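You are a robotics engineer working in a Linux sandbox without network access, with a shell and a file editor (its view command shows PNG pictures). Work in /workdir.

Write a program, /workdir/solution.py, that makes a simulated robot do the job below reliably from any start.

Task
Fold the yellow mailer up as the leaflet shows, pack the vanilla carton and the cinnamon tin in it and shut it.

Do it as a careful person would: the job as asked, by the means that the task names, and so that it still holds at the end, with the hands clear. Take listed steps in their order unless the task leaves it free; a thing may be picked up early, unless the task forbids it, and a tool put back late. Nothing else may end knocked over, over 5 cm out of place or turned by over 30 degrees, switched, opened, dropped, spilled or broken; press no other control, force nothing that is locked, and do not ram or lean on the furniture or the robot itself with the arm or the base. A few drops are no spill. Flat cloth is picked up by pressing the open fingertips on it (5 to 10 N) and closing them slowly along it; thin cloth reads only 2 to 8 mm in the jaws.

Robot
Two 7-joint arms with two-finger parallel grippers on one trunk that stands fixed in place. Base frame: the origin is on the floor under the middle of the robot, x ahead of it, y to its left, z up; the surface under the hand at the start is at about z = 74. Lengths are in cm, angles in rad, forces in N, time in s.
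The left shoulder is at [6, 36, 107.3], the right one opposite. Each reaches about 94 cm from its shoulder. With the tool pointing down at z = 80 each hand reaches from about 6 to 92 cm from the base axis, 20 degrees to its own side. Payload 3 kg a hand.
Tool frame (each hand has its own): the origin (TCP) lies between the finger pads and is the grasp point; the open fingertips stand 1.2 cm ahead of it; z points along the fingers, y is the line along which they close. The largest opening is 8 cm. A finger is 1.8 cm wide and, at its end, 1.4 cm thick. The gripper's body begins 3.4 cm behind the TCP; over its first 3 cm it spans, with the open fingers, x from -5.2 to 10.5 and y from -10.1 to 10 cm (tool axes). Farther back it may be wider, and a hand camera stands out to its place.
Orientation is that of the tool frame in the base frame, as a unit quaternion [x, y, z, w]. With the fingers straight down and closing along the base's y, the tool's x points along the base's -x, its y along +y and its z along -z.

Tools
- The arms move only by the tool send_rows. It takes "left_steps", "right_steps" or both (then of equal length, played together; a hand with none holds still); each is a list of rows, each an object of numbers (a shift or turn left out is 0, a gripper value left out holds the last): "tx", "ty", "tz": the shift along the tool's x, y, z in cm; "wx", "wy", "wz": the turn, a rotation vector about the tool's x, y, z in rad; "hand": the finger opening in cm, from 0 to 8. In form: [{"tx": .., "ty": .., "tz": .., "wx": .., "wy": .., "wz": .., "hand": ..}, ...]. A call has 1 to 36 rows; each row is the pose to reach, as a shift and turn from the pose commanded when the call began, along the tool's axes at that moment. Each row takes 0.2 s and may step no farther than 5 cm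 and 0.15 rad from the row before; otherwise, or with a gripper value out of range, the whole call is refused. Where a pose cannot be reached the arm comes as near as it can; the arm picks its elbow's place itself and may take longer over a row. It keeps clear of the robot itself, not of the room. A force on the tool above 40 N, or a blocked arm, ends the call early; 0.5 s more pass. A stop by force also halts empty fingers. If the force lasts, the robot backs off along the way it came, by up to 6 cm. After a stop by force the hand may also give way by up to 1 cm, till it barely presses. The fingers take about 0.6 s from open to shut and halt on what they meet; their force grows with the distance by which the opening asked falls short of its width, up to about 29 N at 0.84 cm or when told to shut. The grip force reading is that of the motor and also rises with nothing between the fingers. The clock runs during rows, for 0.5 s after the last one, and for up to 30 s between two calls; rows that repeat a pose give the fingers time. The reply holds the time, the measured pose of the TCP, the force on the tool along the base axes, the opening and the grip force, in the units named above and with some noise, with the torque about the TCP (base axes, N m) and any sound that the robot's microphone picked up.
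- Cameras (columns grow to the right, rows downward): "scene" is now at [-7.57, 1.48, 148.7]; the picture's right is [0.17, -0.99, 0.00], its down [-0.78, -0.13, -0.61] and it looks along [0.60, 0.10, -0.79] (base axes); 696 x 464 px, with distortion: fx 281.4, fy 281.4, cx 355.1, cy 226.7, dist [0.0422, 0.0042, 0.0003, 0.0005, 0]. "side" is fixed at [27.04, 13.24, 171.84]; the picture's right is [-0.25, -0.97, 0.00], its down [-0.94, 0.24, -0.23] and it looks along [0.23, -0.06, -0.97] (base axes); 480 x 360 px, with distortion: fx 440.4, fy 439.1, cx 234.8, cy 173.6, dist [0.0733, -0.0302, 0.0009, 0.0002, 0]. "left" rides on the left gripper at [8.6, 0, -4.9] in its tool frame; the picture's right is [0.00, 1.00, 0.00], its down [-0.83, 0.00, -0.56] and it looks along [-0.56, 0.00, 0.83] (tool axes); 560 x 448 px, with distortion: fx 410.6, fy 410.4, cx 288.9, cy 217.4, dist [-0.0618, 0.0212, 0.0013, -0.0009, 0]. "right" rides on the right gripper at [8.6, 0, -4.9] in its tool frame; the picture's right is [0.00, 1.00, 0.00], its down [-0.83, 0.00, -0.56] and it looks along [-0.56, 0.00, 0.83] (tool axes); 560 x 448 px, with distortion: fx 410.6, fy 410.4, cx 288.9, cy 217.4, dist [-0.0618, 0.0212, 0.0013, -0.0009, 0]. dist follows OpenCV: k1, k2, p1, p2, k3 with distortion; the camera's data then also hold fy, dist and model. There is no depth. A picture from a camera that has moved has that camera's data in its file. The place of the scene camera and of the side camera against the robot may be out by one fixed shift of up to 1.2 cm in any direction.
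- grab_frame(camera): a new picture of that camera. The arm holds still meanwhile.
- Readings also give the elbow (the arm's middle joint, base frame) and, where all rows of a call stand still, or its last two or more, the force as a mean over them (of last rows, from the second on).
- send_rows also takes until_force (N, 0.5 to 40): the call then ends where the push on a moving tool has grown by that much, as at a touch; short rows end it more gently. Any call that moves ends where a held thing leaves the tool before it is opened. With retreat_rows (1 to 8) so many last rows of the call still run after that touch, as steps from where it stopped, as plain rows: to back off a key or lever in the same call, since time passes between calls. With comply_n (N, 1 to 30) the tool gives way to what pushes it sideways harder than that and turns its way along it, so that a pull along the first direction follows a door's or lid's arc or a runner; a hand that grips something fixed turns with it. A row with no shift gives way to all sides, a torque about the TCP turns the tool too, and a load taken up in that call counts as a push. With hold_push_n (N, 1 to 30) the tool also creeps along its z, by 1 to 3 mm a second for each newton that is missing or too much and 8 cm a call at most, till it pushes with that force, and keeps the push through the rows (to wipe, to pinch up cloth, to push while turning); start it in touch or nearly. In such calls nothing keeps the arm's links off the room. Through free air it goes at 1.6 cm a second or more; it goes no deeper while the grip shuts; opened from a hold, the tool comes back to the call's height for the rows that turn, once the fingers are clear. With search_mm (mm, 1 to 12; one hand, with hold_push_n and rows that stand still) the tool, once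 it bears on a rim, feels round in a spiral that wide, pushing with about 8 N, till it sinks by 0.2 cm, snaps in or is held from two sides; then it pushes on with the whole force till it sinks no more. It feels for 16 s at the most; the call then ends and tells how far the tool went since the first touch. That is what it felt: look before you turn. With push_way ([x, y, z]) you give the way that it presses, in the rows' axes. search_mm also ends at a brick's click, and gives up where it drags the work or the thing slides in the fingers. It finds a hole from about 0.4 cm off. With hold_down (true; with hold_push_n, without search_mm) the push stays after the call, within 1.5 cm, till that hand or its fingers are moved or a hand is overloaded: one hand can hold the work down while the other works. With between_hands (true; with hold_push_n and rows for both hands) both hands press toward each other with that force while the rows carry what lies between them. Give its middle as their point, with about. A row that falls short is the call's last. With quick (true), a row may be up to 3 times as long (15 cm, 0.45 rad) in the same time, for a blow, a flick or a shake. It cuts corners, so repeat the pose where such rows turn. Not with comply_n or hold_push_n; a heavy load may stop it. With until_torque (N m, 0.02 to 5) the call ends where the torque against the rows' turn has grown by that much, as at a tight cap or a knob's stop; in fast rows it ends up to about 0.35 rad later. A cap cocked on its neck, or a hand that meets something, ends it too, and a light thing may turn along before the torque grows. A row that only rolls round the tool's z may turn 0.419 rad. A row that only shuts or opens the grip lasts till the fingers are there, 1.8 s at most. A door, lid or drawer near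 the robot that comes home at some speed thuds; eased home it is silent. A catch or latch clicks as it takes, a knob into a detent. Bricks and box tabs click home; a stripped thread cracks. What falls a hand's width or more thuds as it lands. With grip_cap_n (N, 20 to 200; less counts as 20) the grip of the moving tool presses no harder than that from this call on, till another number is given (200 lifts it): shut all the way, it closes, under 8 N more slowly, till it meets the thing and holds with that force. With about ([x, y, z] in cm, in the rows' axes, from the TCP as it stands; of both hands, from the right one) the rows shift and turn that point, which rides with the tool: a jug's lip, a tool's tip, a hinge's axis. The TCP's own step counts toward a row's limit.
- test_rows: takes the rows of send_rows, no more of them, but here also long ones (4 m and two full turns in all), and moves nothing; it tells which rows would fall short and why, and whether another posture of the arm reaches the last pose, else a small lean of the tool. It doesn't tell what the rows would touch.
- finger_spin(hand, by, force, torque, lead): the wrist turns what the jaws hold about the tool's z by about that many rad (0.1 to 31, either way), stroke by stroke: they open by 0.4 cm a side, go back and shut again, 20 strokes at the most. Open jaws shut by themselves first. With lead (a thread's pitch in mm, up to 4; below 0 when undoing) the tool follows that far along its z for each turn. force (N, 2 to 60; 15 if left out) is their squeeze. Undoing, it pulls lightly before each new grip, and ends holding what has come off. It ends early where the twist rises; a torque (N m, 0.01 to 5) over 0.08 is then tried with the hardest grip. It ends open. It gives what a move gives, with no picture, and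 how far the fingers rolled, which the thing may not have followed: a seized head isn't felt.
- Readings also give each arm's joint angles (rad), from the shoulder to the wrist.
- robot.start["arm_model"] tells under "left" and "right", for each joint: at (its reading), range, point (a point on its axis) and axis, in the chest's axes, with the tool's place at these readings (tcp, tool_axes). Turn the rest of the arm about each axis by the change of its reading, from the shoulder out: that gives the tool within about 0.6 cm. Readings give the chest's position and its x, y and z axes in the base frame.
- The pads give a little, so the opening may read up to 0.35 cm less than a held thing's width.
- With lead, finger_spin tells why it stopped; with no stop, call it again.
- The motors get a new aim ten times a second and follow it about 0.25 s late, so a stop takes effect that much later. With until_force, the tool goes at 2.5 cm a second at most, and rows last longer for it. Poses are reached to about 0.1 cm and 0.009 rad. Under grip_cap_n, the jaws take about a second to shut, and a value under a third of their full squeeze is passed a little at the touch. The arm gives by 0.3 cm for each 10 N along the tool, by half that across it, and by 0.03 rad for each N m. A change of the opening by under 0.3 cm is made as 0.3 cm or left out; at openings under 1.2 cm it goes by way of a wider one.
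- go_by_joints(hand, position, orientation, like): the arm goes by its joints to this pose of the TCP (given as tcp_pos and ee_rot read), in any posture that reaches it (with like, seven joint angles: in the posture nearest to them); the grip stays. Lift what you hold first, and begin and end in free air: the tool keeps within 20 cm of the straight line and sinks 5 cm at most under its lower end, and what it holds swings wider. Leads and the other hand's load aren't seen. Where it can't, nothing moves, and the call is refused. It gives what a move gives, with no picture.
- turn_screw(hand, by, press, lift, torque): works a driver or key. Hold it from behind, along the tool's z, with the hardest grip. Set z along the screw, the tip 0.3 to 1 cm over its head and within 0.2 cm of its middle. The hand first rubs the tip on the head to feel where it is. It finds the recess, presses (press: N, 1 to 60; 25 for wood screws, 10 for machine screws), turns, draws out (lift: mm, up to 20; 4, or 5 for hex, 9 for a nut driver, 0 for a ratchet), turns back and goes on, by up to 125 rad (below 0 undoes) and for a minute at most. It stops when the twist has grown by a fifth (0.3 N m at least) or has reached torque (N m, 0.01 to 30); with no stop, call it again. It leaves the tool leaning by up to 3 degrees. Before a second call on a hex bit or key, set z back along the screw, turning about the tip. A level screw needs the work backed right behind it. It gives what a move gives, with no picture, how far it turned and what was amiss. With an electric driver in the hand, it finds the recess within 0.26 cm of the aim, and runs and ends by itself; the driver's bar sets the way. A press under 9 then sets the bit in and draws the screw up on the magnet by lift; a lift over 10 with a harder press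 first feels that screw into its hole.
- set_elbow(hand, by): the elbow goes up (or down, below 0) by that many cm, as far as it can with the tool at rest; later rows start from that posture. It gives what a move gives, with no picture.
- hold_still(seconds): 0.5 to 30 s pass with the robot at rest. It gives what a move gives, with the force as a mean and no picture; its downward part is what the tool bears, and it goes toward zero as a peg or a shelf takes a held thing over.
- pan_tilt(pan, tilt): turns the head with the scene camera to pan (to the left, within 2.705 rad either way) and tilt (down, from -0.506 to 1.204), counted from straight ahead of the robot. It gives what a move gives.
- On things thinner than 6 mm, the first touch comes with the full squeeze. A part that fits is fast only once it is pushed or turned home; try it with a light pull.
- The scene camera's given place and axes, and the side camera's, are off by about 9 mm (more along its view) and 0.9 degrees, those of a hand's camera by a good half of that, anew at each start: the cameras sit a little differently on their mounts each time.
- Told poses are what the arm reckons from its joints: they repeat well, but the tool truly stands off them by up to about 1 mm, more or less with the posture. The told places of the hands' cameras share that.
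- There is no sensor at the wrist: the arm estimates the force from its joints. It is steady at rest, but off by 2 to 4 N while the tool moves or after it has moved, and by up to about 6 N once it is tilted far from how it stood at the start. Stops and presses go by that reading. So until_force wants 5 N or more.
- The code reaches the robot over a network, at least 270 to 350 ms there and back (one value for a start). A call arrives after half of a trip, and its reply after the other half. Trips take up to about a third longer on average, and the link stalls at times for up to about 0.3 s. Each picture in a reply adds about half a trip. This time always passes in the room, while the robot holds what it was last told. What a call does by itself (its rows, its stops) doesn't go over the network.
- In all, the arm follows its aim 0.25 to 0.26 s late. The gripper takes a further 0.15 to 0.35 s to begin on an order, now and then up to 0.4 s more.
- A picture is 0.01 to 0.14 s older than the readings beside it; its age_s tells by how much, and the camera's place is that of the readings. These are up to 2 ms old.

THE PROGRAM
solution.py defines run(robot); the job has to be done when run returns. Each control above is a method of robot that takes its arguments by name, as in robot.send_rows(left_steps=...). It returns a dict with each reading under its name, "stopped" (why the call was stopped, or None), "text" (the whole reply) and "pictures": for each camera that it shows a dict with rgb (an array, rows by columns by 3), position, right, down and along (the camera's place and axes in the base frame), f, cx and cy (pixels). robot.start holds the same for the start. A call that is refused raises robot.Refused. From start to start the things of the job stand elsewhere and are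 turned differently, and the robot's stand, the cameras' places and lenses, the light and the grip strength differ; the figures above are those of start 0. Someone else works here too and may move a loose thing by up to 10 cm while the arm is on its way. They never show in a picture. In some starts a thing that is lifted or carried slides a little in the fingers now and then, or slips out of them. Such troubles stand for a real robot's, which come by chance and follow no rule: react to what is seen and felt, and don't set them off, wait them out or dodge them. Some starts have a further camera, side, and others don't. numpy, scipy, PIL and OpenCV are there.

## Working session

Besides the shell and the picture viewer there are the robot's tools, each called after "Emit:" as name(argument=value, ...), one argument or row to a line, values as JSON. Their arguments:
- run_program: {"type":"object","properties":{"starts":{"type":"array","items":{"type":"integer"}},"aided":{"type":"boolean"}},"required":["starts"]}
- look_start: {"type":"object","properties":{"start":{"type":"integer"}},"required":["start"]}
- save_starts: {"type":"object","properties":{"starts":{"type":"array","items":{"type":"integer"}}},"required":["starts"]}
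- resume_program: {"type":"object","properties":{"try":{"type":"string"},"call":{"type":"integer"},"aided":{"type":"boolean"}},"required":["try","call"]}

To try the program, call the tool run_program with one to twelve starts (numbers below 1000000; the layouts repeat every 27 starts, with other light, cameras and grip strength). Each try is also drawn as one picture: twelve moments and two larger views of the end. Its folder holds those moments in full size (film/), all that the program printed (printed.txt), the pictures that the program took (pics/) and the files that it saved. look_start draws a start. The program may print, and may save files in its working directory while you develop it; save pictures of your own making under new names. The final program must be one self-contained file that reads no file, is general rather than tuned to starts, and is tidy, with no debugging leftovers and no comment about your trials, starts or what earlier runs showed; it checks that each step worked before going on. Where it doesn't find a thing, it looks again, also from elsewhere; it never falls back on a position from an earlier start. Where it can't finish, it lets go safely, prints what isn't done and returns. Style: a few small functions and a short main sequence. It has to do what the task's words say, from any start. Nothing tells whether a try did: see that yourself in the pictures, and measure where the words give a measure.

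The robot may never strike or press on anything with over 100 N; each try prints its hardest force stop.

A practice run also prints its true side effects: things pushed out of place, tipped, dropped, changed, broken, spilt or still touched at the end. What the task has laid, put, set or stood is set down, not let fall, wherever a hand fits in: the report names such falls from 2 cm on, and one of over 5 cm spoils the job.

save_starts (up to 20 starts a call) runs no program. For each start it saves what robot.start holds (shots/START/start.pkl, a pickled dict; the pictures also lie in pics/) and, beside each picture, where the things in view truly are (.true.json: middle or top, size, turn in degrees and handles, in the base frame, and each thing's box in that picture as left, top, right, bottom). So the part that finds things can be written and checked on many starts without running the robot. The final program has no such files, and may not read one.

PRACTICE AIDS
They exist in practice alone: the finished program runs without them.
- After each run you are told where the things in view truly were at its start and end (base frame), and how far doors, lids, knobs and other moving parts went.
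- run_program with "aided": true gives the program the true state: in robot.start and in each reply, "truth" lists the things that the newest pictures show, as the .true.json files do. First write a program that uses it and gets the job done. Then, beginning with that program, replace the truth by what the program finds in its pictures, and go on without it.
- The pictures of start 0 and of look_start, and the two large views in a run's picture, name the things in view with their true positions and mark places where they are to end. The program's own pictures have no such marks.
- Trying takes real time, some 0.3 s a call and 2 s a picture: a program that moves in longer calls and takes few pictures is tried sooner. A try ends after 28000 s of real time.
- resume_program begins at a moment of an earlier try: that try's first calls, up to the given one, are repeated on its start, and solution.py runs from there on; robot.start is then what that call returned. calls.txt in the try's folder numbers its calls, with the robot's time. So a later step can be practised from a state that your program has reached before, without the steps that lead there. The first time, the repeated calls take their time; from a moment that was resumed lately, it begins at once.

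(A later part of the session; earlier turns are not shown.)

```bash
cd /workdir; cat dev/base.py; cat dev/dbg.py
```

```text
import re
from collections import namedtuple
from itertools import product, takewhile

import cv2
import numpy as np
from scipy.ndimage import minimum_filter1d
from scipy.optimize import least_squares
from scipy.spatial.transform import Rotation as Rot

LEFT, RIGHT = -1, 1
NAME = {LEFT: "left", RIGHT: "right"}
TIP = 1.2
REST_POSTURE = [-1.42, 0.7, 1.48, 2.15, -0.8, 1.08, 0.47]
EDGE_POSTURE = [-0.9, 1.05, 1.85, 2.4, -1.05, 1.28, 0.05]


def sin(degrees):
    return np.sin(np.radians(degrees))


def cos(degrees):
    return np.cos(np.radians(degrees))


def unit(v):
    return np.asarray(v, float) / np.linalg.norm(v)


def turn(axis, degrees):
    return Rot.from_rotvec(unit(axis) * np.radians(degrees)).as_matrix()


def sweep(a, b, step=5.0):
    """Evenly spaced values after a, up to and including b."""
    return np.linspace(a, b, int(np.ceil(abs(b - a) / step)) + 1)[1:]


def wrap(degrees):
    return (degrees + 180) % 360 - 180


class GiveUp(Exception):
    """The job cannot go on."""


def require(condition, what):
    if not condition:
        raise GiveUp(what)


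class Frame:
    """A place and a set of axes in the base frame."""

    def __init__(self, origin, axes):
        self.origin, self.axes = np.asarray(origin, float), axes

    @classmethod
    def flat(cls, x, y, z, yaw):
        return cls((x, y, z), turn((0, 0, 1), yaw))

    @property
    def yaw(self):
        return np.degrees(np.arctan2(self.axes[1, 0], self.axes[0, 0]))

    def out(self, points):
        return np.asarray(points, float) @ self.axes.T + self.origin

    def into(self, points):
        return (np.asarray(points, float) - self.origin) @ self.axes

    def near(self, other, distance, degrees):
        return np.linalg.norm(self.origin - other.origin) < distance and abs(wrap(self.yaw - other.yaw)) < degrees

    def shifted(self, shift):
        return Frame(self.out(shift), self.axes)

    def turned(self, point, axis, degrees):
        spin = turn(axis, degrees)
        return Frame(self.out(point - spin @ point), self.axes @ spin)

    def pose(self, side, tip, along=(0, 0, -1), camera=(1, 0, 0), grip=None):
        """Tool pose from the fingertips' place, the fingers' way and the camera's side, mirrored for LEFT."""
        mirror = np.array([side, 1, 1])
        z = unit(mirror * along)
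        x = unit(mirror * camera - z * (z @ (mirror * camera)))
        return self.out(mirror * tip - TIP * z), self.axes @ np.stack([x, np.cross(z, x), z], 1), grip


def rest_pose(side, camera=(0, -1, 0)):
    return Frame.flat(0, 0, 0, -90).pose(side, (40, 60, 96), camera=camera)


class Arms:
    """Moves the hands through lists of poses and keeps track of what they were last told."""

    def __init__(self, robot):
        self.robot, self.reply, self.clicks = robot, robot.start, 0
        self.level = {side: np.zeros(3) for side in NAME}
        self.aim = {side: self.pose(side) for side in NAME}

    def read(self, side, what):
        return np.array(self.reply[f"{NAME[side]}_{what}"], float)

    def pose(self, side):
        return self.read(side, "tcp_pos") - self.level[side], Rot.from_quat(self.read(side, "ee_rot")).as_matrix()

    def _dense(self, side, poses, step):
        (p0, r0), rows = self.aim[side], []
        for p, r, grip in poses:
            spin = Rot.from_matrix(r0.T @ r).as_rotvec()
            n = int(max(1, np.ceil(max(np.linalg.norm(p - p0) / step, np.linalg.norm(spin) / 0.14) - 1e-6)))
            rows += [(p0 + (p - p0) * i / n, r0 @ Rot.from_rotvec(spin * i / n).as_matrix(), grip)
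                     for i in range(1, n + 1)]
            p0, r0 = p, r
        return rows

    def _row(self, side, p, r, grip):
        p0, r0 = self.aim[side]
        values = [*(r0.T @ (p - p0)), *Rot.from_matrix(r0.T @ r).as_rotvec()]
        row = dict(zip(("tx", "ty", "tz", "wx", "wy", "wz"), map(float, values)))
        return row if grip is None else dict(row, hand=float(grip))

    def _send(self, ways, options):
        steps = {NAME[side] + "_steps": [self._row(side, *row) for row in rows] for side, rows in ways.items()}
        self.reply = self.robot.send_rows(**steps, **options)
        self.clicks += self.reply["text"].count("click")
        if self.reply["stopped"] or "out of reach" in self.reply["text"]: print('  !', self.reply['t'], [self.reply[h + '_joint angles'] for h in NAME.values()] if 'body' in self.reply['text'] else '', [l[:150] for l in self.reply['text'].split('\n') if 'stopped' in l or 'reach' in l])  # DEV
        [print('  ~', self.reply['t'], l[:150]) for l in self.reply['text'].split('\n') if re.search('click|sound|thud|crack|heard', l)]  # DEV
        if self.reply["stopped"] or "out of reach" in self.reply["text"]:
            self.aim = {side: self.pose(side) for side in NAME}
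        else:
            self.aim.update({side: rows[-1][:2] for side, rows in ways.items()})
        return re.search(r"stopped in row (\d+)(.*)", self.reply["text"])

    def move(self, ways, step=3.0, patience=4, **options):
        """Plays the poses of one or both hands, going on after a chance stop; tells whether until_force ended them."""
        ways = {side: self._dense(side, poses, step) for side, poses in ways.items()}
        count = max(map(len, ways.values()))
        ways = {side: rows + rows[-1:] * (count - len(rows)) for side, rows in ways.items()}
        for first in range(0, count, 36):
            idle = {side: [(*self.aim[side], None)] for side in NAME if side not in ways}
            stop = self._send({side: rows[first:first + 36] for side, rows in ways.items()}, options)
            if stop and "as was asked" in stop[2]:
                return True
            if stop:
                harmless = "left the tool" in stop[2]
                patience -= 1 if harmless else 3
                require(patience >= 0, "a hand is blocked")
                rest = {side: rows[first + max(int(stop[1]) - 2, 0):] for side, rows in ways.items()}
                return self.move(rest | idle, 4.9 if harmless else 1.0, patience, **options)
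        return False

    def shift(self, side, by, step=3.0, **options):
        p, r = self.aim[side]
        return self.move({side: [(p + by, r, None)]}, step, **options)

    def grip(self, side, opening, **options):
        self.move({side: [(*self.aim[side], opening)] * 3}, **options)
        return float(self.read(side, "gripper_width"))

    def pinches(self, side):
        """Whether the jaws are shut on one layer of card."""
        return 0.15 < self.read(side, "gripper_width") < 0.42

    def touch(self, side, height):
        """Presses the fingertips lightly on a surface of known height below them, to learn the arm's error in z."""
        p, r = self.aim[side]
        self.move({side: [(np.r_[p[:2], height + TIP + 0.3], r, 0)]}, step=4)
        self.shift(side, (0, 0, -0.52), step=0.06)
        error = self.pose(side)[0][2] - TIP - height
        print('touch', side, round(error, 2))  # DEV
        if abs(error) < 0.16:
            self.level[side] += (0, 0, error)
            self.aim[side] = self.aim[side][0] - (0, 0, error), r
        self.move({side: [(p, r, None)]}, step=4)

    def swing(self, side, pose, posture):
        """Goes through free air to a pose, with the arm as near to this posture as it can be."""
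        for _ in range(5):
            try:
                self.reply = self.robot.go_by_joints(
                    hand=NAME[side], position=(pose[0] + self.level[side]).tolist(),
                    orientation=Rot.from_matrix(pose[1]).as_quat().tolist(), like=posture)
                self.aim[side] = pose[:2]
                return
            except self.robot.Refused:
                self.shift(side, (0, 0, 3))
        raise GiveUp(f"the {NAME[side]} arm finds no way to its posture")

    def rest(self, *sides):
        self.move({side: [rest_pose(side)] for side in sides}, step=4.5)
        for side in sides:
            self.swing(side, rest_pose(side), REST_POSTURE)
import pickle
ARMS=None; POS={}; LAST={}; LOG=open('log.txt','w'); NCALL=[0]
SKIP=set('tuck0 tuck3 shut2 shut3 shut5 shut7 135 under 100 90 air ear0 ear1 ear3 behind slant wing0 wing2 shut0 open 45 caged tipped both left ear2 wing4 wide around off wings ear'.split())
def print(*a):
    t=' '.join(map(str,a)); LOG.write(t+'\n'); LOG.flush()
    if t.startswith(('Not done','Done','The ')): __import__('builtins').print(t)
def SAVE(name,x): pickle.dump(x.__dict__ if hasattr(x,'__dict__') else x,open(name+'.pkl','wb'))
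def DBG(tag,want=None):
    q=ARMS.reply
    if tag in SKIP or 'truth' not in ARMS.robot.start: return
    r=ARMS.robot.grab_frame(camera='side' if 'side' in CAMS else 'scene'); T=r['truth']; T=T if isinstance(T,list) else T['things']
    m=[t for t in T if t['name']=='yellow mailer']; a={''.join(w[0] for w in t['name'].split()[2:]):t['now'] for t in T if 'now' in t and 'mailer' in t['name']}
    a={k:v for k,v in sorted(a.items()) if abs(v-LAST.get(k,0))>(0.6 if k in ('bw','fw','rwt','lwt') and v>65 else 3)}; LAST.update(a); ch=' '.join(f'{k}={v if k in ("bw","fw") else round(v)}' for k,v in a.items())
    f=lambda h:'%s %s'%(','.join('%d'%round(v) for v in q[h+'_contact_force']),q[h+'_gripper_width'])
    if m and want is not None: p='err %.2f %.2f yaw %.1f'%(*want.into(m[0]['centre'])[:2],wrap(m[0]['yaw']-want.yaw))
    else: p='%.1f %.1f %.1f y%.0f t%.0f'%(*m[0]['centre'],m[0]['yaw'],m[0]['tilt']) if m else ''
    it=''
    for t in T:
        if t['name'] not in ('yellow mailer',) and 'centre' in t and 'now' not in t:
            c=np.array(t['centre'])
            if t['name'] in POS and np.linalg.norm(c-POS[t['name']])>0.8: it+=' [%s %.1f %.1f %.1f y%.0f t%.0f]'%(t['name'][:7],*c,t['yaw'],t.get('tilt',0))
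            if t['name'] not in POS or np.linalg.norm(c-POS[t['name']])>0.8: POS[t['name']]=c
    print('%.0f'%q['t'],tag,p,ch,'L',f('left'),'R',f('right'),it)
def SHOT(name,cam):
    if 'truth' not in ARMS.robot.start: return
    r=ARMS.robot.grab_frame(camera=cam); p=r['pictures'][cam]; p['truth']=r.get('truth'); pickle.dump(p,open(name+'.pkl','wb'))
def ANG(tag,*keys):
    a={}
    for cam in CAMS_ORDER():
        T=ARMS.robot.grab_frame(camera=cam)['truth']; T=T if isinstance(T,list) else T['things']
        a.update({''.join(w[0] for w in t['name'].split()[2:]):t['now'] for t in T if 'now' in t and 'mailer' in t['name']})
        if all(k in a for k in keys): break
    f=lambda h:'%s %s'%(','.join('%d'%round(v) for v in ARMS.read(h,'contact_force')),ARMS.read(h,'gripper_width'))
    print(tag,*[f'{k}={a.get(k)}' for k in keys],'L',f(LEFT),'R',f(RIGHT))
def CAMS_ORDER(): return [c for c in ('side','scene') if c in CAMS or c=='scene']
def BEGIN(robot,side=True):
    global ARMS,CAMS; ARMS=Arms(robot); CAMS=['side']*side; robot.start.setdefault('truth',[]); return ARMS,Eyes(robot)
def TABLE(run):
    t=Table.__new__(Table); t.__dict__.update(pickle.load(open(f'/workdir/runs/{run}/table.pkl','rb'))); return t
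```

```bash
cd /workdir; cat dev/see.py
```

```text
TABLE_Z, CLEAR_WIDTH, CARD, ITEM_HEIGHT = 74.0, 81.0, 0.3, 1.7
Item = namedtuple("Item", "name size red side")
CARTON = Item("vanilla carton", (3.0, 8.5), (0.04, 0.22), LEFT)
TIN = Item("cinnamon tin", (4.2, 6.2), (0.16, 1.0), RIGHT)
HALF_OUTLINE = np.array([
    (1.1, -11.27), (8.4, -11.25), (8.7, -11.05), (10.9, -10.93), (13.47, -9.5), (13.47, -5.58), (14.6, -5.53),
    (15, -5.12), (21.15, -4.85), (21.15, 4.85), (15, 5.12), (14.6, 5.53), (13.47, 5.58), (13.47, 9.5), (10.9, 10.93),
    (8.7, 11.05), (8.2, 11.5), (9.7, 12.25), (11.1, 13.5), (12.72, 15.9), (12.72, 19.3), (7.85, 21), (7.7, 21.7),
    (7.27, 21.8), (7.27, 25.1), (6.7, 26.25), (5.4, 26.98)])
OUTLINE = np.vstack([HALF_OUTLINE, HALF_OUTLINE[::-1] * (-1, 1)])


class View:
    """A picture, with its camera's pose corrected by `error` (a shift and a turn in the camera's axes)."""

    def __init__(self, picture, error):
        self.picture, self.error = picture, error
        self.rgb = picture["rgb"].astype(np.float32)
        self.axes = np.stack([picture["right"], picture["down"], picture["along"]], 1)

    def project(self, points):
        c = self.picture
        seen = (np.asarray(points) - c["position"]) @ self.axes @ Rot.from_rotvec(self.error[3:]).as_matrix()
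        seen = seen - self.error[:3]
        x, y = np.moveaxis(seen[..., :2] / np.maximum(seen[..., 2:], 1), -1, 0)
        k1, k2, p1, p2, k3 = c.get("dist", np.zeros(5))
        r = np.minimum(x * x + y * y, 3)
        bulge = 1 + r * (k1 + r * (k2 + r * k3))
        return np.stack([c["cx"] + c["f"] * (x * bulge + 2 * p1 * x * y + p2 * (r + 2 * x * x)),
                         c["cy"] + c.get("fy", c["f"]) * (y * bulge + 2 * p2 * x * y + p1 * (r + 2 * y * y))], -1)

    def sample(self, points):
        """Colours at a 2-d array of points; NaN outside the picture."""
        return cv2.remap(self.rgb, self.project(points).astype(np.float32), None, cv2.INTER_LINEAR,
                         borderValue=(np.nan,) * 3)

    def plan(self, frame, xs, ys):
        """The picture as a map of this frame's xy plane, indexed [x, y]."""
        return self.sample(frame.out(np.stack(np.meshgrid(xs, ys, [0.0], indexing="ij"), -1)[:, :, 0]))


def yellowness(rgb):
    r, g, b = np.moveaxis(rgb, -1, 0)
    return (2 * g - 0.7 * r - 1.3 * b) / (r + g + b + 60)


def match(view, feature, outlines, middle, span, step):
    """Best fit of the outlines, keyed by yaw, within `span` of `middle`: its score (up to 1) and its frame."""
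    size = int(max(np.abs(outline).max() for outline in outlines.values()) / step) + 5
    grid = step * np.arange(-size - span // step, size + span // step + 1)
    plan = feature(view.plan(Frame.flat(*middle, 0), grid, grid))
    slopes = np.nan_to_num(np.dstack(np.gradient(cv2.GaussianBlur(plan, None, 1.2))))
    slopes /= np.linalg.norm(slopes, axis=2, keepdims=True) + 0.01
    fits = []
    for yaw, outline in outlines.items():
        shape = np.zeros((2 * size + 1,) * 2, np.float32)
        cv2.fillPoly(shape, [np.int32((outline[:, ::-1] / step + size) * 16)], 1, shift=4)
        border = np.dstack(np.gradient(cv2.GaussianBlur(shape, None, 1.2)))
        score = cv2.matchTemplate(slopes, border, cv2.TM_CCORR) / np.linalg.norm(border, axis=2).sum()
        i, j = np.unravel_index(score.argmax(), score.shape)
        fits.append((score[i, j], middle[0] + grid[i + size], middle[1] + grid[j + size], TABLE_Z, yaw))
    return max(fits)[0], Frame.flat(*max(fits)[1:])


def spun(outline, yaw):
    return outline @ turn((0, 0, 1), yaw)[:2, :2].T


def match_blank(view, near=None):
    yaws = np.arange(0, 360, 3) if near is None else near.yaw + np.arange(-6, 7, 1.5)
    middle, span = ((55, 0), 40) if near is None else (near.origin[:2], 6)
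    return match(view, yellowness, {yaw: spun(OUTLINE, yaw) for yaw in yaws}, (*middle, TABLE_Z + CARD), span, 0.5)


def match_item(view, item, near):
    """Fits the item's silhouette in a close view: how well shape and colour fit, whether it bears print, its frame."""
    def contrast(rgb):
        rgb = cv2.GaussianBlur(rgb, None, 1)
        return darkness(rgb) - 3 * yellowness(rgb)
    camera = view.picture["position"]
    tops = {yaw: spun(rectangle(*item.size), yaw) for yaw in range(0, 180, 2)}
    for span in (12, 2):
        foot = (camera - near)[:2] * ITEM_HEIGHT / (camera[2] - TABLE_Z)
        outlines = {yaw: cv2.convexHull(np.float32([*top, *(top + foot)]))[:, 0] for yaw, top in tops.items()}
        score, frame = match(view, contrast, outlines, (*near[:2], TABLE_Z + ITEM_HEIGHT), span, 0.05 + span / 80)
        near = frame.origin
    top = view.plan(frame.shifted((0, 0, ITEM_HEIGHT)), *(np.arange(-0.4 * s, 0.4 * s, 0.06) for s in item.size))
    red, dark = np.percentile(redness(np.nan_to_num(top)), 75), darkness(np.nan_to_num(top))
    lettering = np.median((cv2.GaussianBlur(dark, None, 1) - cv2.GaussianBlur(dark, None, 4)).std(0))
    print('   item', item.name, round(float(score), 2), round(float(red), 2), round(float(lettering), 3), near.round(2), frame.yaw.round())  # DEV
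    return score * ((red > 0.26) == (item is TIN)), lettering > 0.012, frame


def redness(rgb):
    r, g, b = np.moveaxis(rgb, -1, 0)
    return (r - g) / (r + g + b + 60)


def darkness(rgb):
    return -0.25 * np.log(rgb[..., 1] + 20)


def glow(rgb):
    return yellowness(rgb) - darkness(rgb)


def shade(rgb):
    """High on yellow card that is turned from the light, and lower on wood, also in a shadow."""
    return 0.25 * np.log((rgb[..., 1] + 12) / (rgb[..., 2] + 12)) + 0.5 * darkness(rgb)


def search_item(view, item, low, high):
    """Dark patches of the item's size and colour that have a lighter ground on all sides, the best first."""
    step, found = 0.25, []
    middle, span = (low + high) / 2, np.linalg.norm(high - low) / 2 + 8
    grid = np.arange(-span, span, step)
    wide, long = (int(length / step) | 1 for length in item.size)
    for yaw in range(0, 180, 10):
        frame = Frame.flat(*middle, TABLE_Z + ITEM_HEIGHT / 2, yaw)
        plan = np.nan_to_num(view.plan(frame, grid, grid))
        dark = cv2.morphologyEx(darkness(plan), cv2.MORPH_CLOSE, np.ones((5, 5)))
        sides = [np.roll(cv2.blur(dark, box), way * (length // 2 + 7), axis)
                 for axis, box, length in ((0, (long, 4), wide), (1, (4, wide), long)) for way in (-1, 1)]
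        score = cv2.blur(dark, (long, wide)) - 0.7 * np.max(sides, 0) - 0.3 * np.mean(sides, 0)
        red = redness(cv2.blur(plan, (long - 4, wide - 4)))
        grain = cv2.blur(np.abs(darkness(plan) - dark), (long - 4, wide - 4))
        score += np.minimum(grain, score.clip(0))
        score *= (red > item.red[0]) & (red < item.red[1])
        for i, j in np.argwhere((score == cv2.dilate(score, np.ones((15, 15)))) & (score > 0.02)):
            x, y, _ = frame.out((grid[i], grid[j], 0))
            if low[0] < x < high[0] and low[1] < y < high[1]:
                found.append((score[i, j], x, y, TABLE_Z))
    places = []
    for _, *place in sorted(found, reverse=True):
        if all(np.linalg.norm(other - place) > 5 for other in places):
            places.append(np.array(place))
    return places


def border(feature, corners, z, closed=False):
    """A model edge: points along a line at height z, normals to its right, and the feature that falls that way."""
    corners = np.array([*corners, *corners[:closed]], float)
    points, normals = [], []
    for a, b in zip(corners, corners[1:]):
        for t in np.arange(0.5, np.linalg.norm(b - a) - 0.3, 0.7):
            points.append([*(a + t * unit(b - a)), z])
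            normals.append([unit(b - a)[1], -unit(b - a)[0], 0])
    return np.array(points), np.array(normals), feature


BLANK_RIM = border(yellowness, OUTLINE, CARD, closed=True)
BOX_EDGES = (border(shade, [(-8.5, -5.35), (8.5, -5.35)], 0), border(shade, [(8, -5.35), (-8, -5.35)], 6.04),
             border(yellowness, [(8.97, -5), (8.97, 5)], 6.1), border(yellowness, [(-8.97, 5), (-8.97, -5)], 6.1))
LID_HINGE = border(glow, [(7.5, 5.54), (-7.5, 5.54)], 6.1)


def find_edges(view, frame, model, reach, least=0.025):
    """Looks along the model's normals for the steepest fall of its feature.

    Returns the model points that have one, and for each a line in the picture (normal and offset)."""
    points, normals = frame.out(model[0]), model[1] @ frame.axes.T
    start = view.project(points)
    pixel = 0.1 / np.linalg.norm(view.project(points + 0.1 * normals) - start, axis=1).clip(0.05)
    count = int(reach / np.median(pixel) * 2) + 5
    offsets = np.arange(-count, count + 1) * pixel[:, None] / 2
    profile = model[2](view.sample(points[:, None] + offsets[..., None] * normals[:, None]))
    fall = np.nan_to_num(sum(profile[:, k:k - 8 or None] * w for k, w in enumerate((1, 2, 3, 2, 0, -2, -3, -2, -1))) / 8)
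    best = fall[:, 1:-1].argmax(1) + 1
    before, peak, after = (fall[np.arange(len(fall)), best + k] for k in (-1, 0, 1))
    offset = (best + 4 - count + (after - before) / (2 * (2 * peak - before - after) + 1e-9)) * pixel / 2
    found = points + offset.clip(-2 * reach, 2 * reach)[:, None] * normals
    good = (peak > least) & (peak >= before) & (peak >= after)
    way = view.project(found + 0.1 * np.cross(frame.axes[:, 2], normals)) - view.project(found)
    across = way[:, ::-1] * (1, -1) / np.linalg.norm(way, axis=1, keepdims=True).clip(1e-9)
    return model[0][good], across[good], (across * view.project(found)).sum(1)[good]


def misfit(view, frame, edges):
    points, across, offset = edges
    return (view.project(frame.out(points)) * across).sum(1) - offset


def calibrate(views, errors, near):
    """Fits the cameras' mounting errors to several views of the flat blank, and returns the blank's frame."""
    frames = [match_blank(view, near)[1] for view in views]
    spread = np.repeat([0.6, 0.012], 3)
    values = np.r_[frames[-1].origin[:2], frames[-1].yaw, np.zeros(6 * len(errors))]

    def residuals(v):
        for error, new in zip(errors, v[3:].reshape(-1, 6)):
            error[:] = new * spread
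        frame = Frame.flat(v[0], v[1], TABLE_Z, v[2])
        return np.concatenate([misfit(view, frame, e) for view, e in zip(views, edges)] + [v[3:] * 0.5])
    for reach, slack in ((1.2, 5.0), (0.7, 1.0), (0.4, 0.5)):
        edges = [find_edges(view, frame, BLANK_RIM, reach) for view, frame in zip(views, frames)]
        values = least_squares(residuals, values, loss="soft_l1" if slack > 1 else "cauchy", f_scale=slack).x
        frames = [Frame.flat(values[0], values[1], TABLE_Z, values[2])] * len(views)
    return frames[0], np.mean(np.abs(residuals(values)) < 1)


def refine(view, frame, *models):
    """Slides and turns a frame on the table until the models' edges lie on the picture's; also gives their share."""
    for reach in (1.2, 0.6, 0.4):
        edges = [np.concatenate(part) for part in zip(*(find_edges(view, frame, model, reach) for model in models))]
        if len(edges[0]) < 8:
            return frame, 0.0
        fit = least_squares(lambda v: misfit(view, Frame.flat(*v[:2], TABLE_Z, v[2]), edges),
                            [*frame.origin[:2], frame.yaw], loss="soft_l1" if reach > 1 else "cauchy")
        frame = Frame.flat(*fit.x[:2], TABLE_Z, fit.x[2])
    return frame, np.sum(np.abs(fit.fun) < 1) / sum(len(model[0]) for model in models)


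def match_box(view, near):
    """The folded box, sought within 12 cm and 45 degrees of where it was left; also gives the share of edges seen."""
    places = near.origin + [(x, y, 0) for x, y in product(np.arange(-12, 12.1, 0.5), repeat=2)]
    fits = []
    for yaw in near.yaw + np.arange(-45, 46, 5):
        axes, score = turn((0, 0, 1), yaw), 0
        for points, normals, feature in BOX_EDGES:
            inside, outside = (feature(view.sample(places[:, None] + (points + way * normals)[::2] @ axes.T)) for way in (-0.5, 0.5))
            score += np.nan_to_num(inside - outside).clip(-0.06, 0.06).mean(1)
        fits.append((score.max(), *places[score.argmax()], yaw))
    return refine(view, Frame.flat(*max(fits)[1:]), *BOX_EDGES)


def looks_shut(view, near):
    """Only a shut lid lies bright from the front wall's top to its hinge."""
    box = refine(view, near, *BOX_EDGES, LID_HINGE)[0]
    shares = [np.sum(np.abs(misfit(view, box, find_edges(view, box, model, 0.5))) < 1.5) / len(model[0])
              for model in (BOX_EDGES[1], LID_HINGE)]
    light = view.plan(box.shifted((0, 0, 6.1)), np.arange(-6, 6.1, 0.25), np.arange(-4, 4.1, 0.25))[..., 1]
    print('   lid', np.round(shares, 2), near.into(box.origin).round(1), np.percentile(light, 10) / np.median(light))  # DEV
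    return box.near(near, 1.5, 5) and min(shares) > 0.4 and np.percentile(light, 10) > 0.3 * np.median(light)


def seen_inside(view, box, item):
    """Whether something that is not yellow covers part of the item's half of the box's floor."""
    xs = np.arange(-6.5, 6.6, 0.25)
    floor = yellowness(view.plan(box.shifted((0, 0, 2)), item.side * xs, np.arange(-1.2, 1.3, 0.25)))
    return np.mean(floor[xs >= 0] < 0.55 * np.percentile(floor, 90)) > 0.15


class Table:
    """The clear part of the table: its front edge, its two sides, and how far back it reaches at each y."""

    def __init__(self, view):
        xs, self.ys = np.arange(18, 105, 0.25), np.arange(-70, 75, 0.25)
        plan = np.nan_to_num(view.plan(Frame.flat(0, 0, TABLE_Z, 0), xs, self.ys))
        ahead = np.abs(self.ys + 5) < 25
        light = np.median(np.log(plan[xs < 60][:, ahead].sum(2) + 60), 1)
        self.front = xs[np.argmax(light[4:] - light[:-4]) + 2]
        warmth = (plan[..., 0] - plan[..., 2]) / (plan.sum(2) + 60)
        warmth /= np.median(warmth[(xs > self.front + 20) & (xs < self.front + 38)][:, ahead])
        across = np.percentile(warmth[(xs > self.front + 2) & (xs < self.front + 35)], 85, 0)
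        self.left = self.ys[np.argmax((across < 0.3) & (self.ys > 0))]
        self.right = self.left - CLEAR_WIDTH
        pale = (warmth < 0.6) & (xs > self.front + 35)[:, None] & (self.ys > self.right) & (self.ys < self.left - 2)
        taken = np.uint8(np.ones_like(pale) * (xs > self.front + 52)[:, None])
        for patch in cv2.findContours(np.uint8(pale), cv2.RETR_EXTERNAL, cv2.CHAIN_APPROX_SIMPLE)[0]:
            if cv2.contourArea(cv2.convexHull(patch)) > 1500:
                cv2.fillPoly(taken, [cv2.convexHull(patch)], 1)
        self.backs = minimum_filter1d(xs[np.argmax(taken, 0)] - 1, 17)

    def back(self, y):
        return np.interp(np.minimum(y, self.left - 5), self.ys, self.backs)


def rectangle(width, length):
    return np.array([(1, -1), (1, 1), (-1, 1), (-1, -1)]) * (width / 2, length / 2)


class Eyes:
    """Takes pictures, and keeps each camera's mounting error and where the items were last seen."""

    def __init__(self, robot):
        self.robot, self.seen = robot, {}
        self.errors = {camera: np.zeros(6) for camera in ("scene", "left", "right")}

    def look(self, camera="scene"):
        camera = NAME.get(camera, camera)
        return View(self.robot.grab_frame(camera=camera)["pictures"][camera], self.errors[camera])
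```

```bash
cd /workdir; cat dev/fold.py
```

```text
HALF_DEPTH, HALF_WIDTH, HEIGHT, MID = 5.4, 8.83, 5.9, 0.14
EAR_X, WING_X, LID_LENGTH = 8.49, 7.69, 10.46
FINGER, GRIP_HEIGHT = 1.4, 0.75
HOLD_X, HOLD_R, HOLD_LEAN = 6.0, 3.3, 20.0


def wall_pose(box, side, angle=90.0, floor=0.0, r=HOLD_R, grip=None, x=HOLD_X, lean=0):
    """Pinch of the front wall, standing at `angle` to the table while the floor is raised about its back crease."""
    out = np.array([0, -cos(angle), sin(angle)])
    crease = np.array([x, HALF_DEPTH - 2 * HALF_DEPTH * cos(floor), MID + 2 * HALF_DEPTH * sin(floor)])
    return box.pose(side, crease + r * out, -cos(lean) * out - (sin(lean), 0, 0), (1, 0, 0), grip)


def pin_pose(box, y, z):
    return box.pose(RIGHT, (10.2, y, z), camera=(0, 1, 0), grip=8)


def pin(arms, box, y, depth):
    """The right hand's open fingertips hold the blank down, the harder the deeper they are sent."""
    arms.move({RIGHT: [pin_pose(box, y, 9), pin_pose(box, y, 0.7)]})
    arms.move({RIGHT: [pin_pose(box, y, CARD - depth)]}, step=0.12)


def take_front_wall(arms, eyes, box):
    """The lower finger lifts the front wall, which overhangs the table, until the jaws can shut on it."""
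    pitch = 60
    along, across = np.array([0, cos(pitch), -sin(pitch)]), np.array([0, sin(pitch), cos(pitch)])

    def lifting(angle, depth, gap, opening):
        rim = np.array([HOLD_X, -HALF_DEPTH - HEIGHT * cos(angle), MID + HEIGHT * sin(angle)])
        return box.pose(LEFT, rim + depth * along + (opening / 2 - gap) * across, along, (1, 0, 0), opening)
    p, r, _ = ready = lifting(0, -2.5, 0.7, 8)
    way_in = [wall_pose(box.shifted((8, 0, 16)), LEFT), (p + box.axes @ (8, 0, 0), r, 8), ready]
    arms.swing(LEFT, way_in[0], EDGE_POSTURE)
    arms.move({LEFT: way_in[1:]})
    arms.move({RIGHT: [rest_pose(RIGHT, (1, 0, 0)), pin_pose(box, -2, 16)]})
    pin(arms, box, -2, 0.75); DBG('pinned', box)
    if still_there(eyes, box):
        arms.move({LEFT: [lifting(0, 0, 0.7, 8), lifting(0, 2.8, 0.5, 8)]}, step=1.5); DBG('under')
        arms.move({LEFT: [lifting(a, 2.3, np.interp(a, (0, 40), (-0.1, 0.1)), 8 - a / 10) for a in sweep(0, pitch, 4)]}); DBG('near', box)
        arms.move({LEFT: [lifting(pitch, HEIGHT - HOLD_R, 0.1, 2), wall_pose(box, LEFT, pitch, grip=0)]})
        arms.grip(LEFT, 0); DBG('shut', box)
    if arms.pinches(LEFT):
        arms.move({RIGHT: [pin_pose(box, -2, 9)]})
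        pin(arms, box, 24, 0.4)
        arms.move({LEFT: [wall_pose(box, LEFT, a) for a in sweep(pitch, 90)]}); DBG('up', box)
        return True
    arms.grip(LEFT, 8)
    arms.move({LEFT: [lifting(pitch, -3, 4, 8)]}, step=1.5)
    arms.move({RIGHT: [pin_pose(box, -2, 16), rest_pose(RIGHT, (1, 0, 0))]})
    arms.move({LEFT: way_in[:1]})
    arms.rest(LEFT, RIGHT)
    return False


def roll_back_wall(arms, box, place, most=152):
    def way(floors):
        return [wall_pose(box, LEFT, np.interp(f, (0, 60, 110, 150), (90, 100, 112, 128)), f) for f in floors]
    arms.move({LEFT: way(sweep(0, 100))}); DBG('100')
    arms.move({LEFT: way(sweep(100, most))}); DBG('most')
    arms.move({LEFT: way(sweep(most, 90))}); DBG('90')
    arms.move({RIGHT: [pin_pose(box, 24, 6), box.pose(RIGHT, (33, 22, 20), camera=(1, 1, 0)), rest_pose(RIGHT, (1, -1, 0))]})
    arms.rest(RIGHT)
    arms.move({LEFT: [wall_pose(box.shifted((0, 0, 2)), LEFT, 100, 90), wall_pose(place.shifted((0, 0, 3)), LEFT, 45, 55)]}); DBG('air')
    arms.move({LEFT: [wall_pose(place, LEFT, np.interp(f, (0, 45), (80, 45)), f) for f in sweep(50, 0)] +
                     [wall_pose(place, LEFT, a) for a in sweep(80, 90)]}); DBG('down', place)
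    require(arms.pinches(LEFT), "the mailer slipped while its back wall was folded")


def fold_ear(arms, box, side, back):
    """Sweeps an ear round its crease with a finger from the side, until it lies almost flat on its wall."""
    pitch, way = 19, -1 if back else 1
    opening = 0 if back else 6

    def finger(u, v, z=4.0):
        middle = v + 1.4 if back else v - opening / 2
        return box.pose(side, (EAR_X + u, way * (middle - HALF_DEPTH), z), (-cos(pitch), 0, -sin(pitch)), (0, 0, 1), opening)
    behind, end = (-5.6, -0.6) if back else (-3.0, 1.1)
    arms.move({side: [finger(9, behind, 9), finger(7, behind), finger(3.2, behind)]}); DBG('ear0')
    arms.move({side: [finger(3.0, -2), finger(1.5, 1.3 if back else 2)]}, step=1); DBG('ear1')
    arms.move({side: [finger(-3.0, 1.3 if back else 2), finger(-3.2, end)]}, step=1); DBG('ear2')
    arms.move({side: [finger(-3.0, 1.5), finger(2, 1.5), finger(7, 1.5)]}, step=1); DBG('ear3')


def side_pose(box, side, y=-8.0, z=14.0, grip=6):
    return box.pose(side, (24, y, z), (-cos(25), 0, -sin(25)), (0, 0, 1), grip)


def hand_over(arms, box, side, hold):
    """The hand of this side takes the front wall, and the other lets go."""
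    over = dict(hold, r=9)
    arms.move({side: [wall_pose(box.shifted((10 * side, -3, 8)), side, grip=3, **over),
                      wall_pose(box, side, **over), wall_pose(box, side, **hold)]}, step=2)
    arms.grip(side, 0); DBG('both')
    require(arms.pinches(side), "the front wall could not be handed over")
    arms.grip(-side, 3)
    p, r = arms.aim[-side]
    arms.move({-side: [(p + (0, 0, 6), r, None), (p + box.axes @ (-10 * side, -3, 14), r, None)]})
    arms.rest(-side); DBG('handed', box)


def tip_outer_wall(arms, box, side, hold, most=55):
    """Rolls the box onto this side's outer wall and back, which leaves that wall raised."""
    crease = np.array([side * HALF_WIDTH, 0, MID])
    way = lambda angles: [wall_pose(box.turned(crease, (0, side, 0), a), -side, **hold) for a in angles]
    arms.move({-side: way(sweep(0, most))}); DBG('tipped')
    arms.move({-side: way(sweep(most, 0))}); DBG('back', box)
    require(arms.pinches(-side), "the mailer slipped while it was tipped")


def raise_outer_wall(arms, box, side):
    """Closed fingers go under the tipped side wall and push it up, which leaves it standing at a slant."""
    def finger(r, angle, pitch=35):
        tip = (HALF_WIDTH + r * cos(angle), -1, 0.5 + r * sin(angle))
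        return box.pose(side, tip, (-cos(pitch), 0, -sin(pitch)), (0, 0, 1), 0)
    way = [finger(np.interp(a, (5, 40, 65, 85), (11, 9.5, 8, 5)), a, np.interp(a, (65, 85), (35, 20))) for a in sweep(0, 85)]
    arms.move({side: [side_pose(box, side, -1, grip=0), finger(16, 12), finger(14.5, 4)]}, step=2)
    arms.move({side: way}); DBG('raised')
    arms.move({side: [finger(9, 35, 20), finger(16, 25), side_pose(box, side, -1, 16, 0)]}); DBG('slant')


def roll_inner_wall(arms, box, side):
    """One finger keeps the outer wall upright while the other rolls the inner wall over and down.

    The jaws shut as they rise, so that the wall's two tabs slide along the floor; the palm then presses them home."""
    clicks = arms.clicks

    def clamp(x, z, tilt, opening, y=-0.6):
        middle = (x - opening / 2 * cos(tilt), y, z + opening / 2 * sin(tilt))
        return box.pose(side, middle, (-sin(tilt), 0, -cos(tilt)), (0, -1, 0), opening)

    def jaws(z, opening):
        return *clamp(9.2, z, 0, 1.5)[:2], opening
    arms.move({side: [clamp(28, 14, 50, 0), clamp(24, 6, 50, 0), clamp(19, 5.5, 50, 0)]}); DBG('behind')
    arms.move({side: [clamp(14.5, 5.0, 52, 6), clamp(9.2, 5.0, 52, 6)]}, step=1); DBG('45')
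    arms.move({side: [clamp(9.1, 4.8, t, np.interp(t, (20, 52), (4.5, 6))) for t in sweep(52, 20)]}); DBG('90')
    arms.move({side: [clamp(9.1, 2.6, 0, 4.3)]}, step=1); DBG('135')
    arms.move({side: [clamp(9.35, 2.9, -10, 4.3)] + [clamp(9.35, 2.7, -10, w) for w in sweep(4.3, 1.9, 0.3)]}); DBG('170')
    for squeeze in (0.8, 0.7, 0.6, 0.7, 0.5, 0.3):
        arms.move({side: [jaws(2.4, 1.9)] * 3}, step=0.5)
        arms.move({side: [jaws(3.3, squeeze)] * 2}, step=0.1); DBG('squeezed')
        if arms.read(side, "gripper_width") < 1.04:
            arms.move({side: [jaws(1.0, None)] * 2}, step=0.15); DBG('pressed')
        if arms.clicks >= clicks + 2:
            break
    arms.grip(side, 3)
    arms.move({side: [clamp(10.25, 1.8, -4, 3), clamp(10.25, 1.0, -4, 3)]}, step=0.3); DBG('seated')
    arms.move({side: [clamp(10.25, 2.5, -4, 3), clamp(10, 9, 0, 3), clamp(20, 16, 0, 3)]})
    arms.rest(side); DBG('out', box)
    require(arms.clicks >= clicks + 2, f"the tabs of the {NAME[side]} wall did not click into their slots")


def fold_ears(arms, box, side, front=True, back=True, angle=90):
    arms.move({side: [side_pose(box, side)]})
    if front:
        fold_ear(arms, box.shifted((0, -4 * cos(angle), 0)), side, False)
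    if back:
        fold_ear(arms, box, side, True)
    arms.move({side: [side_pose(box, side, 0)]})
    arms.rest(side)


def trap_back_wall(arms, box, side, hold, angle=93.3, slack=0.2):
    """This side's hand pushes the back wall upright, and the holder's body comes down on the far back ear."""
    finger = lambda x, y, z=4.7: box.pose(side, (x, y + 5.4, z), (-cos(19), 0, -sin(19)), (0, 0, 1), 8)
    arms.move({side: [side_pose(box, side, 8, grip=8), finger(18, 10, 9), finger(12, 10), finger(7.3, 10)]}); DBG('behind')
    arms.move({side: [finger(7.3, HALF_DEPTH + MID + slack)]}, step=0.7); DBG('pushed')
    arms.move({-side: [wall_pose(box.shifted((0, 0, np.interp(a, (90, angle), (0, -0.4)))), -side, **dict(hold, angle=a))
                       for a in sweep(hold["angle"], angle, 1)]}); DBG('trapped')
    arms.move({side: [finger(7.3, 8), finger(14, 8), finger(20, 8, 10), side_pose(box, side, 0, 16)]}); DBG('left')


def crease_wing(arms, box, side):
    """A finger sweeps the lid's wing round, and the jaws press it flat on the lid."""
    def finger(u, v, opening=7.0):
        return box.pose(side, (WING_X + u, HALF_DEPTH - v + opening / 2, 11.5), (-cos(10), 0, -sin(10)), (0, 0, 1), opening)
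    arms.move({side: [side_pose(box, side, 8, 16), finger(8, -3.2), finger(3.6, -3.2)]}); DBG('wing0')
    arms.move({side: [finger(3.4, -2), finger(1.5, 2), finger(-3.0, 2.2), finger(-3.2, 2.0, 2.3)]}, step=1); DBG('wing2')
    arms.move({side: [finger(-3.2, w - 0.2, w) for w in sweep(2.3, 0.6, 0.3)] + [finger(-3.2, 0.1, 0)] * 4}); DBG('wing3')
    folded = 0.5 < arms.read(side, "gripper_width") < 1.1
    arms.move({side: [finger(-3.2, 2.2, 3.2)] * 3 + [finger(2, 2.2, 3.2), finger(8, 2.2, 3.2)]}, step=1); DBG('wing4')
    arms.rest(side)
    require(folded, f"the lid's {NAME[side]} wing was not folded")


def take_hold(arms, box, side, hold):
    near, over = box.shifted((0, -2.8, 0)), dict(hold, r=7)
    arms.move({side: [wall_pose(box.shifted(way), side, grip=8, **over) for way in ((18 * side, 0, 10), (8 * side, -5.6, 6), (0, -5.6, 1))] +
                     [wall_pose(near, side, **over), wall_pose(near, side, **hold)]}, step=2)
    arms.move({side: [wall_pose(box, side, **hold)]}, step=1); DBG('around', box)
    arms.grip(side, 1.3)
    arms.grip(side, 0); DBG('taken', box)
    require(arms.pinches(side), "the front wall could not be gripped")


def let_go(arms, box, side):
    arms.grip(side, 2); DBG('open')
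    arms.grip(side, 8); DBG('wide', box)
    p, r = arms.aim[side]
    arms.move({side: [(p + box.axes @ (0, -2.8, 0), r, 8), (p + box.axes @ (0, -2.8, 0) - 4 * r[:, 2], r, 8)]}, step=0.7); DBG('up', box)
    p, r = arms.aim[side]
    arms.move({side: [(p + box.axes @ way, r, None) for way in ((0, -2.8, 1), (8 * side, -2.8, 6), (18 * side, 3, 10))]})
    arms.rest(side)


def lid_point(lid, tuck=0.0, along=0.0, out=MID):
    """A point beyond the tuck's crease, with the lid leaning forward and the tuck folded by these angles."""
    way = lambda angle: np.array([0, -sin(angle), cos(angle)])
    return np.array([0, HALF_DEPTH, MID + HEIGHT]) + LID_LENGTH * way(lid) + along * way(lid + tuck) + out * way(lid + tuck - 90)


def astride(box, side, front, tilt, opening, x=0.0):
    """Jaws across the lid, given by the inner edge of the front fingertip."""
    middle = np.array(front) + (x, opening / 2 * cos(tilt), opening / 2 * sin(tilt))
    return box.pose(side, middle, (0, sin(tilt), -cos(tilt)), (1, 0, 0), opening)


def on_tuck(box, side, lid, tuck, r, tilt, opening, x=0.0):
    """The front fingertip lies against the outside of the tuck flap, r from its crease."""
    middle = lid_point(lid, tuck, r, MID + FINGER / 2 * abs(cos(lid + tuck - tilt)))
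    return astride(box, side, middle + FINGER / 2 * np.array([0, cos(tilt), sin(tilt)]), tilt, opening, x)


def crease_tuck(arms, box, side):
    """A finger sweeps the tuck flap forward while the lid leans on the other hand."""
    def finger(lid, tuck, r=None):
        return on_tuck(box, side, lid, tuck, r or np.interp(tuck, (0, 70), (2.8, 3.6)), -25, 6, 3)
    over = astride(box, side, (0, 8, 28), -10, 4, 16)
    arms.move({side: [over, finger(-8, 0, 9), finger(-8, 0)]}); DBG('tuck0')
    arms.move({side: [finger(a, 0) for a in sweep(-8, 10, 3)] + [finger(10, t) for t in sweep(0, 100, 7)]}); DBG('tuck2')
    arms.move({side: [finger(t / 10, t) for t in sweep(100, 40, 12)] + [finger(0, 0, 9), over]}); DBG('tuck3')
    arms.rest(side)


def press_pose(box, side, lift):
    """Both fingertips on top of a side wall, clear of the lid's way."""
    return box.pose(side, (8.1, -1, 7.12 + lift), (-cos(10), 0, -sin(10)), (0, 0, 1), 6)


def press(arms, box, side):
    arms.move({side: [side_pose(box, side, 0), press_pose(box.shifted((3 * side, 0, 0)), side, 1.5), press_pose(box, side, 0.4)]})
    arms.move({side: [press_pose(box, side, -0.7)]}, step=0.1); DBG('press')


def insert_tuck(arms, box, side, folded=114.0):
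    """One finger holds the tuck folded while the other brings the lid down, until the tuck is behind the front wall."""
    def finger(tuck, r=3.7):
        return on_tuck(box, side, np.interp(tuck, (40, folded), (0, 15)), tuck, r, -20, 4.2)

    def clamp(lid):
        front, back = lid_point(lid, folded, 3.5), lid_point(lid, 0, -np.interp(lid, (15, 55), (3.7, 5.0)))
        _, y, z = back - front
        return astride(box, side, front, np.degrees(np.arctan2(z, y)), np.hypot(y, z))
    arms.move({side: [astride(box, side, (0, 6, 28), -10, 4.5, 16), finger(10, 9), finger(20)]}); DBG('shut0')
    arms.move({side: [finger(t) for t in sweep(20, folded, 6)]}); DBG('shut1')
    arms.move({side: [clamp(a) for a in sweep(15, 40, 3)]}); DBG('shut2')
    arms.move({side: [clamp(a) for a in sweep(40, 56, 3)]}); DBG('shut3')
    arms.move({side: [clamp(a) for a in sweep(56, 67, 2)]}); DBG('shut4')
    arms.move({side: [lid_push(box, side, 67, w) for w in sweep(5.2, 7.5, 0.3)]}); DBG('shut5')


def lid_push(box, side, lid, opening=7.5):
    back = lid_point(lid, 0, -5.0)
    return astride(box, side, back - opening * np.array([0, cos(16), sin(16)]), 16, opening)


def shut_lid(arms, box, side):
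    press(arms, box, -side)
    insert_tuck(arms, box, side)
    arms.move({-side: [press_pose(box, -side, 1), side_pose(box, -side, 0)]}, step=1.5); DBG('off')
    arms.move({side: [lid_push(box, side, a) for a in sweep(67, 95, 2)]}); DBG('shut6')
    arms.shift(side, (0, 0, 8)); DBG('shut7')
```

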